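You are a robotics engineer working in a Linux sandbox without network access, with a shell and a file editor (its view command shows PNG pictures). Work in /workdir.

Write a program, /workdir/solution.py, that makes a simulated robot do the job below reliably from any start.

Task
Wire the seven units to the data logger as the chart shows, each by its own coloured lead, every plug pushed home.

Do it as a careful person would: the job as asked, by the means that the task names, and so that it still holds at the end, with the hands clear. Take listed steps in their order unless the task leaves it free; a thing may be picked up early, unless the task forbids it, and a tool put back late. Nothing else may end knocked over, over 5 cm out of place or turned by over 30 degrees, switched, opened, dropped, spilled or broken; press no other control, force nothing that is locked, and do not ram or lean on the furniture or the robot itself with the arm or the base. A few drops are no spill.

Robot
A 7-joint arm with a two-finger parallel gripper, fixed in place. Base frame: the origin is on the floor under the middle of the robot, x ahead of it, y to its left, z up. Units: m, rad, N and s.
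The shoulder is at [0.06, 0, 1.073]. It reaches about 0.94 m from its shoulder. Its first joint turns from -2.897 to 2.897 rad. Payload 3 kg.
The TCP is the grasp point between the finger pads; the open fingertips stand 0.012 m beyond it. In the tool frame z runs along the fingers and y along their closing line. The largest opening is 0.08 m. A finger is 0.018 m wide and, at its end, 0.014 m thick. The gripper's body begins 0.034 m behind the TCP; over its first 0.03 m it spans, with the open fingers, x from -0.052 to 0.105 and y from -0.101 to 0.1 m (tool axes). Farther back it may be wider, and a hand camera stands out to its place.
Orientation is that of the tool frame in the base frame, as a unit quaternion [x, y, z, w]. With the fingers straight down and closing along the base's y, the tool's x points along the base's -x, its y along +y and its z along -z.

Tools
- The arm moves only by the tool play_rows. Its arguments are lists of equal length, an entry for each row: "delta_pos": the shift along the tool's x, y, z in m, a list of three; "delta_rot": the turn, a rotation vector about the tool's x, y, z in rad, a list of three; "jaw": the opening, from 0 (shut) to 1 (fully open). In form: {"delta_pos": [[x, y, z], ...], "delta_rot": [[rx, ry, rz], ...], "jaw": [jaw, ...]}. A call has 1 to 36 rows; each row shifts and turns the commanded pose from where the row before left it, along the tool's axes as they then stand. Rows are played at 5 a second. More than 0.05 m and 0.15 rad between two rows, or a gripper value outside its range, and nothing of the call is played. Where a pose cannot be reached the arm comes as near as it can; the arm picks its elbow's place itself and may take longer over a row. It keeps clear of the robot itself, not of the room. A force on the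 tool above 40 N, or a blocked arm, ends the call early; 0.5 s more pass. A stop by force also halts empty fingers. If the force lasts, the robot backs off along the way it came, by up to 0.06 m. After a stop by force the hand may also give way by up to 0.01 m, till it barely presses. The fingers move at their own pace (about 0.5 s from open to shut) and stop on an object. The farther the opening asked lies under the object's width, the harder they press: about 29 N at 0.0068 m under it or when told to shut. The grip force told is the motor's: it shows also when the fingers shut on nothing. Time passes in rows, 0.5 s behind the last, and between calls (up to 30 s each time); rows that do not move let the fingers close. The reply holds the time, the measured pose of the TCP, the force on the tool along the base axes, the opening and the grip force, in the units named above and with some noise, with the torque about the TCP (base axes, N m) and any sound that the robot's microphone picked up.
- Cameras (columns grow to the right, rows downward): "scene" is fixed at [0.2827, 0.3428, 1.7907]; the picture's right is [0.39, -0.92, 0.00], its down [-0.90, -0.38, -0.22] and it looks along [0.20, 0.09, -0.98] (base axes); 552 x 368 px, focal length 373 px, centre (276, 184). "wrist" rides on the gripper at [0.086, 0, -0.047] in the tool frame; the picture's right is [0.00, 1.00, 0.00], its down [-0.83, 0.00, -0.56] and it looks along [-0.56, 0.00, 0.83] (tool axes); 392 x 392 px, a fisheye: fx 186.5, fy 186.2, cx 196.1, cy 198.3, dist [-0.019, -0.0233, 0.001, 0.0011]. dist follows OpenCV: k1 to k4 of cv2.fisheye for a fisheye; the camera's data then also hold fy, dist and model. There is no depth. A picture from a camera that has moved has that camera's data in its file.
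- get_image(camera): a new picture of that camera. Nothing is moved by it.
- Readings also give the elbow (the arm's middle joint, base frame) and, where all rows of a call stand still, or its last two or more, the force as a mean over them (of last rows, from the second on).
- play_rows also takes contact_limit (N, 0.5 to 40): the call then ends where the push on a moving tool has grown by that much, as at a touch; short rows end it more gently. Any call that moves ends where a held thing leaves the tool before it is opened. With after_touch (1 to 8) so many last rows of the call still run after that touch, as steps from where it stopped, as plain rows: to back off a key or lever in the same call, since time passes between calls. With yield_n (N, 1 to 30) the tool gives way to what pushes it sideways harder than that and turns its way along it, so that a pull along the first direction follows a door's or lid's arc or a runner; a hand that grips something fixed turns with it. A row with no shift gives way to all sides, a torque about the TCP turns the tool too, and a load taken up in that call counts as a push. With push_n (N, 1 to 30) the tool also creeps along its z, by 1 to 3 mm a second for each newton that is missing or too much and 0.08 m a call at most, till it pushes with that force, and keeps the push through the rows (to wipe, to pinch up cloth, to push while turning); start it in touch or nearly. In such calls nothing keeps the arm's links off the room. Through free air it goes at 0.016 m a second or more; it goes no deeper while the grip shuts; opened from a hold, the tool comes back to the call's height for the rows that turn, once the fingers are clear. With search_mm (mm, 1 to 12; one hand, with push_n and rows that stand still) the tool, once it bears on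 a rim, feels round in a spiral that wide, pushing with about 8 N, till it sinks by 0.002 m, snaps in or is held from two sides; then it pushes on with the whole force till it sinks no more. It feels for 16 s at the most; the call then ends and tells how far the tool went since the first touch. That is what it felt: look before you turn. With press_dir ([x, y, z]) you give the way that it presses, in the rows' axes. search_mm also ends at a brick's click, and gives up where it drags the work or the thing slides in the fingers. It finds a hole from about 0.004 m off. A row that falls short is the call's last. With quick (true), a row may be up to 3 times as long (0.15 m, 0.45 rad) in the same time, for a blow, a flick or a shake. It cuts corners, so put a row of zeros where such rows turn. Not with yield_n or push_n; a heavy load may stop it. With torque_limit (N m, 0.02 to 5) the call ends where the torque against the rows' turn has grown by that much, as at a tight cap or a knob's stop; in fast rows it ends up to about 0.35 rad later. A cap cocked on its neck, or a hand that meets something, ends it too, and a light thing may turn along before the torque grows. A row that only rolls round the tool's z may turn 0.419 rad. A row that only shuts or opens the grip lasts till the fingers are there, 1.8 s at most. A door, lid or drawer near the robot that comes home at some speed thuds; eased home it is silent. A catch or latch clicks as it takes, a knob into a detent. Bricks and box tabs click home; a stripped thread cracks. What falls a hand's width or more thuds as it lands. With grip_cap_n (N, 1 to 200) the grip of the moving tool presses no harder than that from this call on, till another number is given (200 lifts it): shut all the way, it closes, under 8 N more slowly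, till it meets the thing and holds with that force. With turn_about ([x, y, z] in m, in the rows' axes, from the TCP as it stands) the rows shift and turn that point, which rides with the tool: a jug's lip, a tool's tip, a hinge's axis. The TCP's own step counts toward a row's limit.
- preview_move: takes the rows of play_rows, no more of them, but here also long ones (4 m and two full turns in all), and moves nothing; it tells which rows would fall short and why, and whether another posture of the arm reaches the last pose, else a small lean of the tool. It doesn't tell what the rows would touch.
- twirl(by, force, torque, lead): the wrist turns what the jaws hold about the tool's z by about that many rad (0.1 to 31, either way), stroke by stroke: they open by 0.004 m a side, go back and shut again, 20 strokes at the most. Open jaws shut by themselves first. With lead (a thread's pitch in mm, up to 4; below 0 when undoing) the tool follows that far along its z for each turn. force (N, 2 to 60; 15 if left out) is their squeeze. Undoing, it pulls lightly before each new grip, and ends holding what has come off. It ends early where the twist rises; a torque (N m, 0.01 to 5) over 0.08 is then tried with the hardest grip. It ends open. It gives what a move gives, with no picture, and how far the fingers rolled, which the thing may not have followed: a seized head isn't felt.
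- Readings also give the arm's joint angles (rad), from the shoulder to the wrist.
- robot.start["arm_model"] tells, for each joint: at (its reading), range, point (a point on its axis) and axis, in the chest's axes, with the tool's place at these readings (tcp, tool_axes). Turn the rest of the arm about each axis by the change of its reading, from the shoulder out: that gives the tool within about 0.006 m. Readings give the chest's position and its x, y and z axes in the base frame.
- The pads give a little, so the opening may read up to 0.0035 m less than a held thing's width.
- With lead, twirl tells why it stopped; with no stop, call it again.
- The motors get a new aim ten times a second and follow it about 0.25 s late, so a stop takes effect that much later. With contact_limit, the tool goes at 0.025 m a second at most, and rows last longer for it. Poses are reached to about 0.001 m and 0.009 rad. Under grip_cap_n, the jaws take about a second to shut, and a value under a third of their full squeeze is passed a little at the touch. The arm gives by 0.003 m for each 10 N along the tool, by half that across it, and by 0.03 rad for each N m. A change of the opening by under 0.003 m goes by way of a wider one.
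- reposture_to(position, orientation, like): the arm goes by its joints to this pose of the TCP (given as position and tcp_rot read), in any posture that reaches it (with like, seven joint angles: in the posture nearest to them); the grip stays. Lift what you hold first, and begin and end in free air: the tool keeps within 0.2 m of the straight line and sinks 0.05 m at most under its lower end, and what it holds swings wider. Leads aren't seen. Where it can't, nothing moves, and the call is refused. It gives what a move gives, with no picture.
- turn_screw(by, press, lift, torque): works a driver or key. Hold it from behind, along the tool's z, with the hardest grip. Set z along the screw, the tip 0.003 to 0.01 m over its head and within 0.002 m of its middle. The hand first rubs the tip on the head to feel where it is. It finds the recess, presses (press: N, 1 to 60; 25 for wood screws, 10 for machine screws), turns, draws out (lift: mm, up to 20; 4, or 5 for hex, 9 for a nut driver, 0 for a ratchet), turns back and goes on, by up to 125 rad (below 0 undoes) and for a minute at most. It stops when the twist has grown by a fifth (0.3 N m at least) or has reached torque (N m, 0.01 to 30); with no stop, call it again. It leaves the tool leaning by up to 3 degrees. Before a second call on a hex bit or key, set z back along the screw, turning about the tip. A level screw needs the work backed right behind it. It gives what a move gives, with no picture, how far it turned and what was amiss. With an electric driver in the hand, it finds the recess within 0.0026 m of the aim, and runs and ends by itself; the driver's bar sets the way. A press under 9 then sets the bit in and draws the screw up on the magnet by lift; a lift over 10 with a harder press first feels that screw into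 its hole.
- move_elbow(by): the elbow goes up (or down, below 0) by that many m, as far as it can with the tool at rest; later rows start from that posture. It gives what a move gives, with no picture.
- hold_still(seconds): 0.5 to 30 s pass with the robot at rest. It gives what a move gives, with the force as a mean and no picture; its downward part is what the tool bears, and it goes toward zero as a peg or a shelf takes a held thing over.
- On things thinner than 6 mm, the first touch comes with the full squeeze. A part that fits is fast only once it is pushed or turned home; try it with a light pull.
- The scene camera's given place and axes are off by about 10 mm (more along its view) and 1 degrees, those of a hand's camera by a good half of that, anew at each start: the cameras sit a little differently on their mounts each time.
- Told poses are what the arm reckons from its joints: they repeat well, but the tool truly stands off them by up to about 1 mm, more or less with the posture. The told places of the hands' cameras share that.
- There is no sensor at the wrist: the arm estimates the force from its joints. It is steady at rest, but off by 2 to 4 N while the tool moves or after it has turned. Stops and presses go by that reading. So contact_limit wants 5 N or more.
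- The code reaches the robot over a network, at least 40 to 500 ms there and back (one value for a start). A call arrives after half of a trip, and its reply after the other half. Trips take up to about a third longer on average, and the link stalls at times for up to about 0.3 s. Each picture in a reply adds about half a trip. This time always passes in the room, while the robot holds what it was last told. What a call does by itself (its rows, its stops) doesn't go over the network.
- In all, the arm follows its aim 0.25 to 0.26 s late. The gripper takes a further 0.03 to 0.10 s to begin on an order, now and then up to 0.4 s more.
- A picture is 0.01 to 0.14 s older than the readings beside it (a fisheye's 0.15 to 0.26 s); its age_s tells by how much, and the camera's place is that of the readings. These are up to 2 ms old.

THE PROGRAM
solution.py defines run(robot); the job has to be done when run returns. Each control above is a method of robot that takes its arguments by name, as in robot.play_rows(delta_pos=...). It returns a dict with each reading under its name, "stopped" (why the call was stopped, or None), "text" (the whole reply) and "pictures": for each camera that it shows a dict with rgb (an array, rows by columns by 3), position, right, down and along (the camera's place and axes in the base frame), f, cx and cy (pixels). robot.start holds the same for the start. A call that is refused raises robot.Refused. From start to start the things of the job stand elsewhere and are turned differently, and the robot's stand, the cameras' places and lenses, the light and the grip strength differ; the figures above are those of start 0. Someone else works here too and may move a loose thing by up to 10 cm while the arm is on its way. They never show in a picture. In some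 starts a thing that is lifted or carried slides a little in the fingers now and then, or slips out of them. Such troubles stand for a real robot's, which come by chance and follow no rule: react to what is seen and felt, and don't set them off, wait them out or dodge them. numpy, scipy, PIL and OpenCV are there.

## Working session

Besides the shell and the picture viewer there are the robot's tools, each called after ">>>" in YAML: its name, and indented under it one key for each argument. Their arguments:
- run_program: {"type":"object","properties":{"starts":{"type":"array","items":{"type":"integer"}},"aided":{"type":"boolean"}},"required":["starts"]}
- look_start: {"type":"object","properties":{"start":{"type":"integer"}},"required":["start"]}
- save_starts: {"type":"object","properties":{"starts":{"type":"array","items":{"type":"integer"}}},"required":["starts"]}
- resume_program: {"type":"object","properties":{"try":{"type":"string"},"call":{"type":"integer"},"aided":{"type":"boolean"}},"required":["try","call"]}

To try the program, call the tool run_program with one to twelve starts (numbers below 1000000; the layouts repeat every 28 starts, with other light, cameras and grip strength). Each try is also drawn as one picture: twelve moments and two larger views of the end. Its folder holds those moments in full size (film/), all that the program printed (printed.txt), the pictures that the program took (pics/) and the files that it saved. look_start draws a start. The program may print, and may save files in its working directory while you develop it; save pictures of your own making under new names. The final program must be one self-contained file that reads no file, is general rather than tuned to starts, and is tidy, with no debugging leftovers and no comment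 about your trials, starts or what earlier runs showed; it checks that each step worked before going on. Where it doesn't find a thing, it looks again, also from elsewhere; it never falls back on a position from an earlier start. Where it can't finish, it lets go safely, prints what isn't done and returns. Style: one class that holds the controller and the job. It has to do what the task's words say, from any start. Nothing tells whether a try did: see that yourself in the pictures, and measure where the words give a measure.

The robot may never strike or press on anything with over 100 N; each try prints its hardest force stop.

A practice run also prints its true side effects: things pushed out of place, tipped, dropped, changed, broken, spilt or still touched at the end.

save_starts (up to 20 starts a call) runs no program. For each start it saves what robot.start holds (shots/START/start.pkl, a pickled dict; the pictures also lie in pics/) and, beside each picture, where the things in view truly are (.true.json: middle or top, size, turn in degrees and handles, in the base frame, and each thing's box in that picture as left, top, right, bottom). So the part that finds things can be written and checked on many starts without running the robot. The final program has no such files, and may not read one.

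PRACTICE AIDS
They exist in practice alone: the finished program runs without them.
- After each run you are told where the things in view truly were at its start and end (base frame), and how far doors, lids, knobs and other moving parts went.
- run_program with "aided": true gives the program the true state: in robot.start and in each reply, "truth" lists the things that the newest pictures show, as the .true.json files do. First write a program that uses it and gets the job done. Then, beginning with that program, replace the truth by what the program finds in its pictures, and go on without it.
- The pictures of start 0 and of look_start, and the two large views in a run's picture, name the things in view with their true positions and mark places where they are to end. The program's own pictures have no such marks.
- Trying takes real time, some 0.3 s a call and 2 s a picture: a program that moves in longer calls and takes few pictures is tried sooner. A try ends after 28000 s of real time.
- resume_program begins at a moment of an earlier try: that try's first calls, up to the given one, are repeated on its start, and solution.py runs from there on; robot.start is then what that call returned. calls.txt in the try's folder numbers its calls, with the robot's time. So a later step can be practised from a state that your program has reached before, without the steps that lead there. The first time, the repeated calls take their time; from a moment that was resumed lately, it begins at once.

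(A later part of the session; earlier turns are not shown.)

View /workdir/v/a.png

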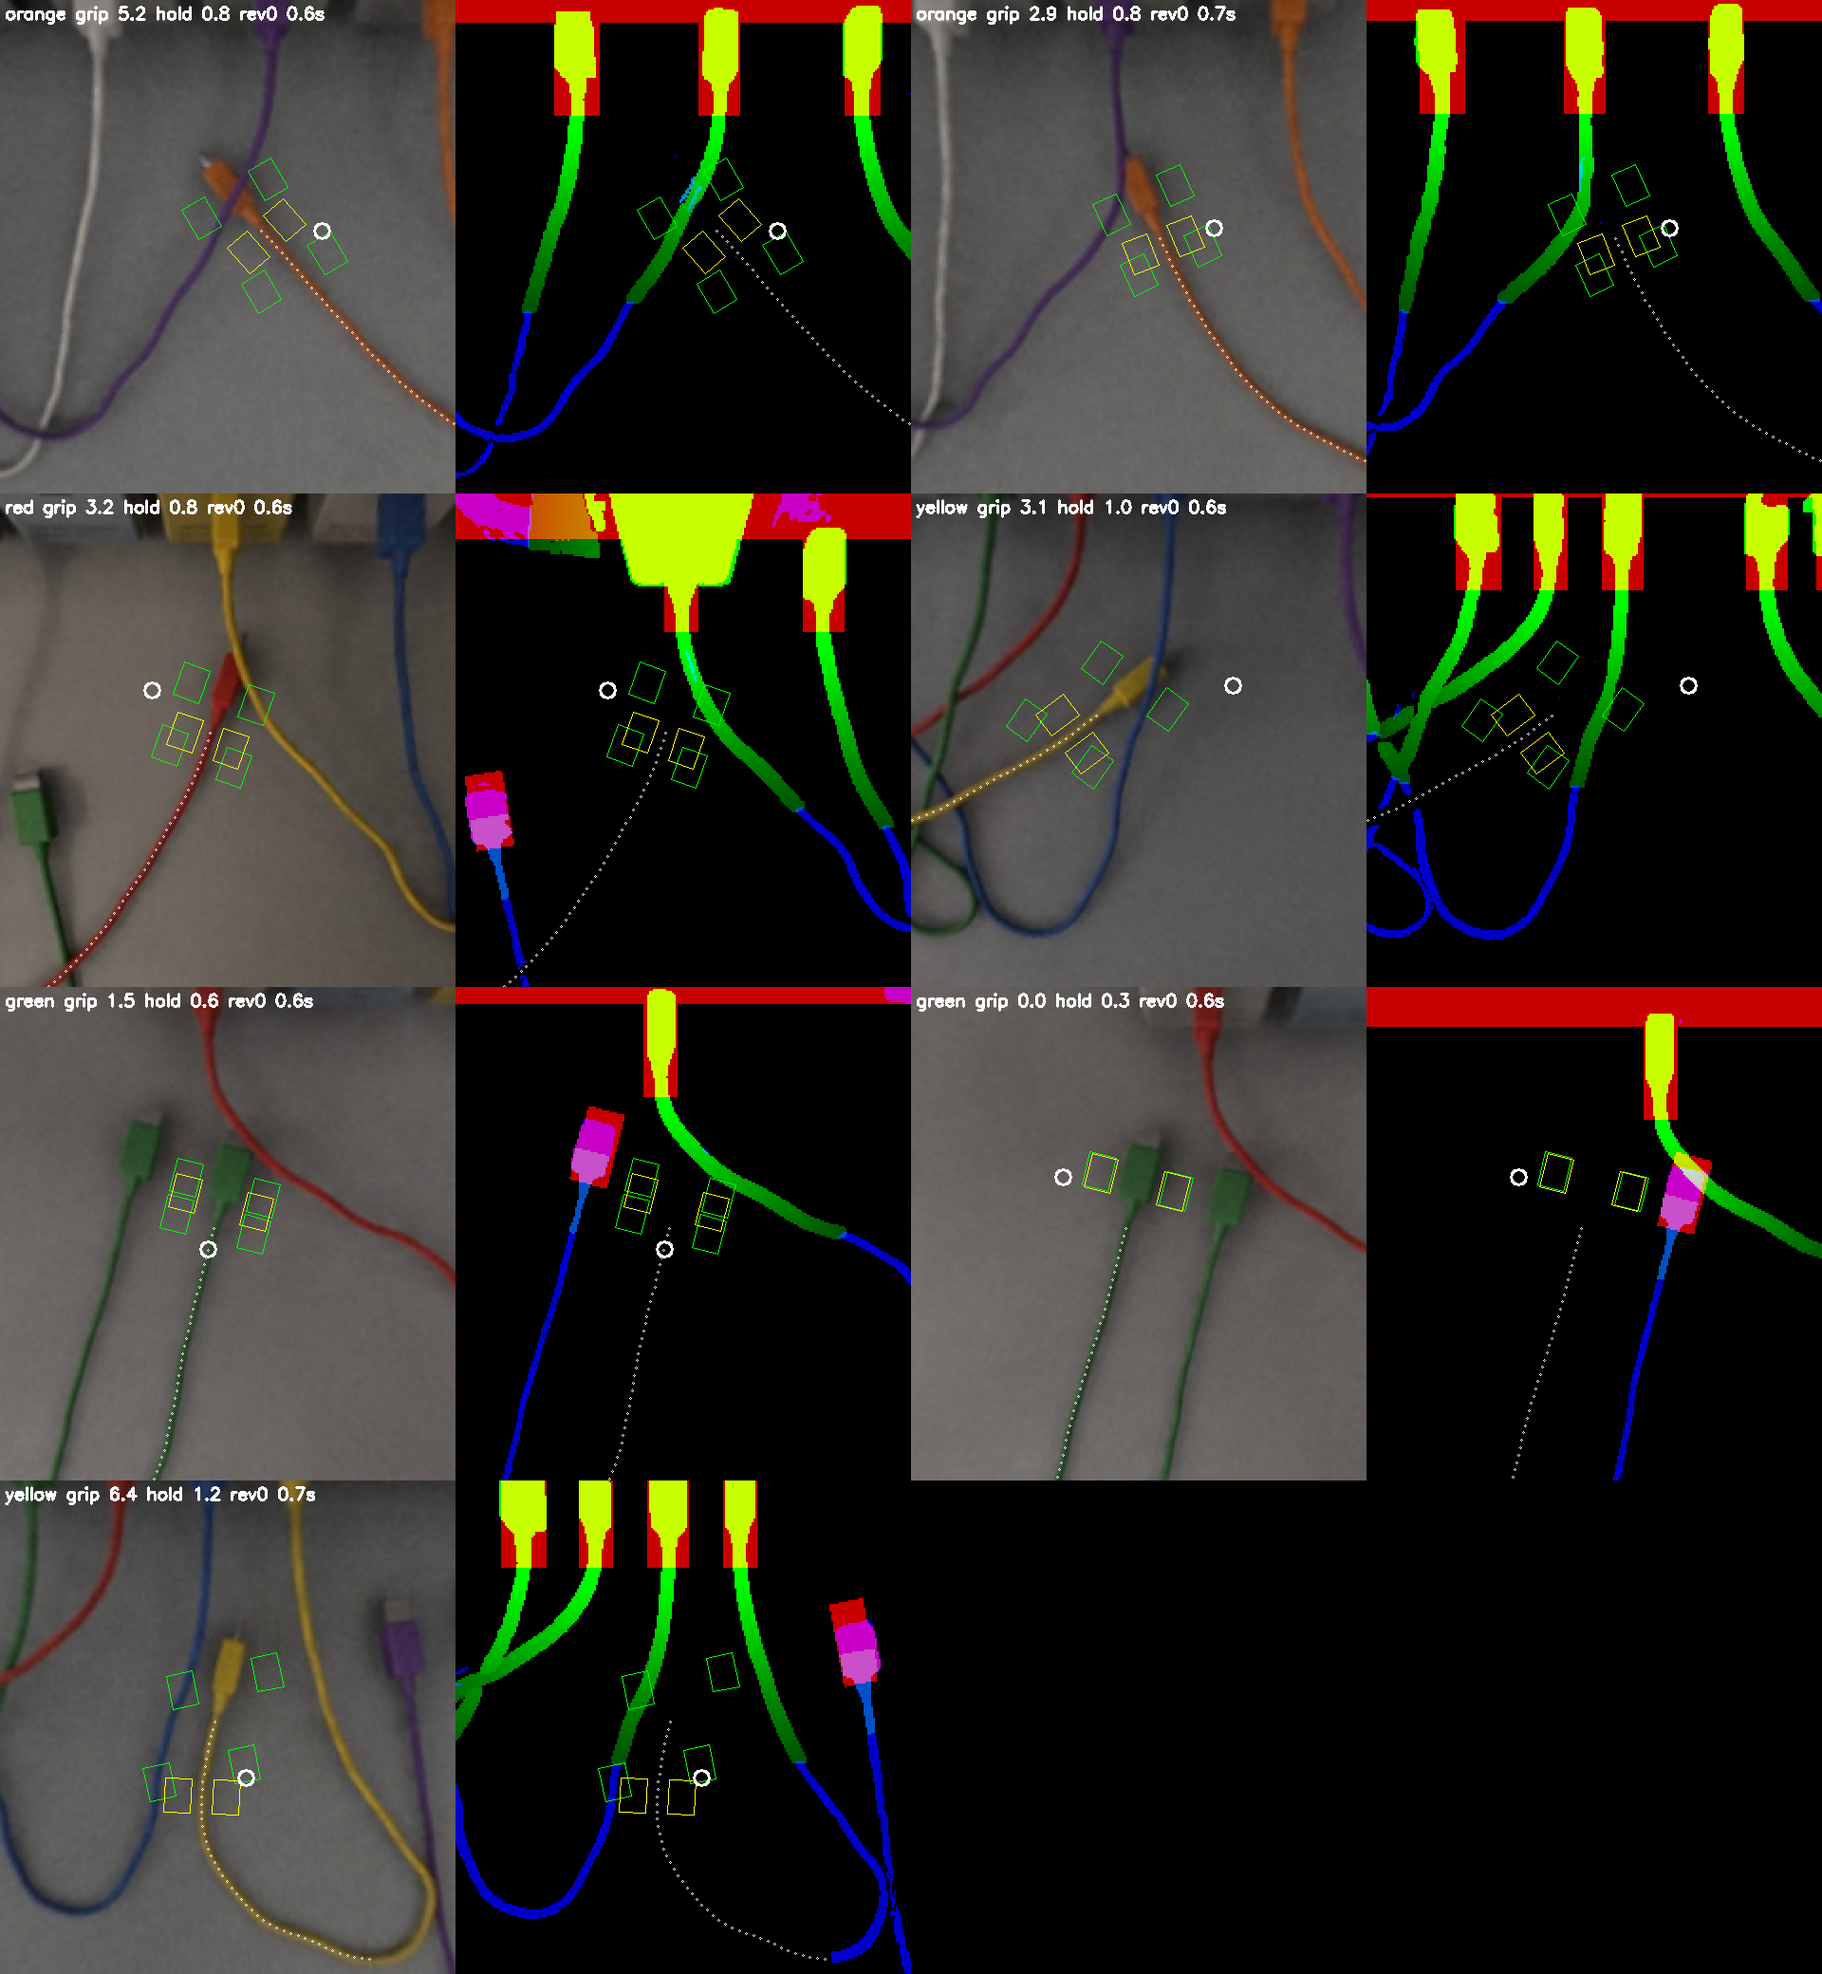

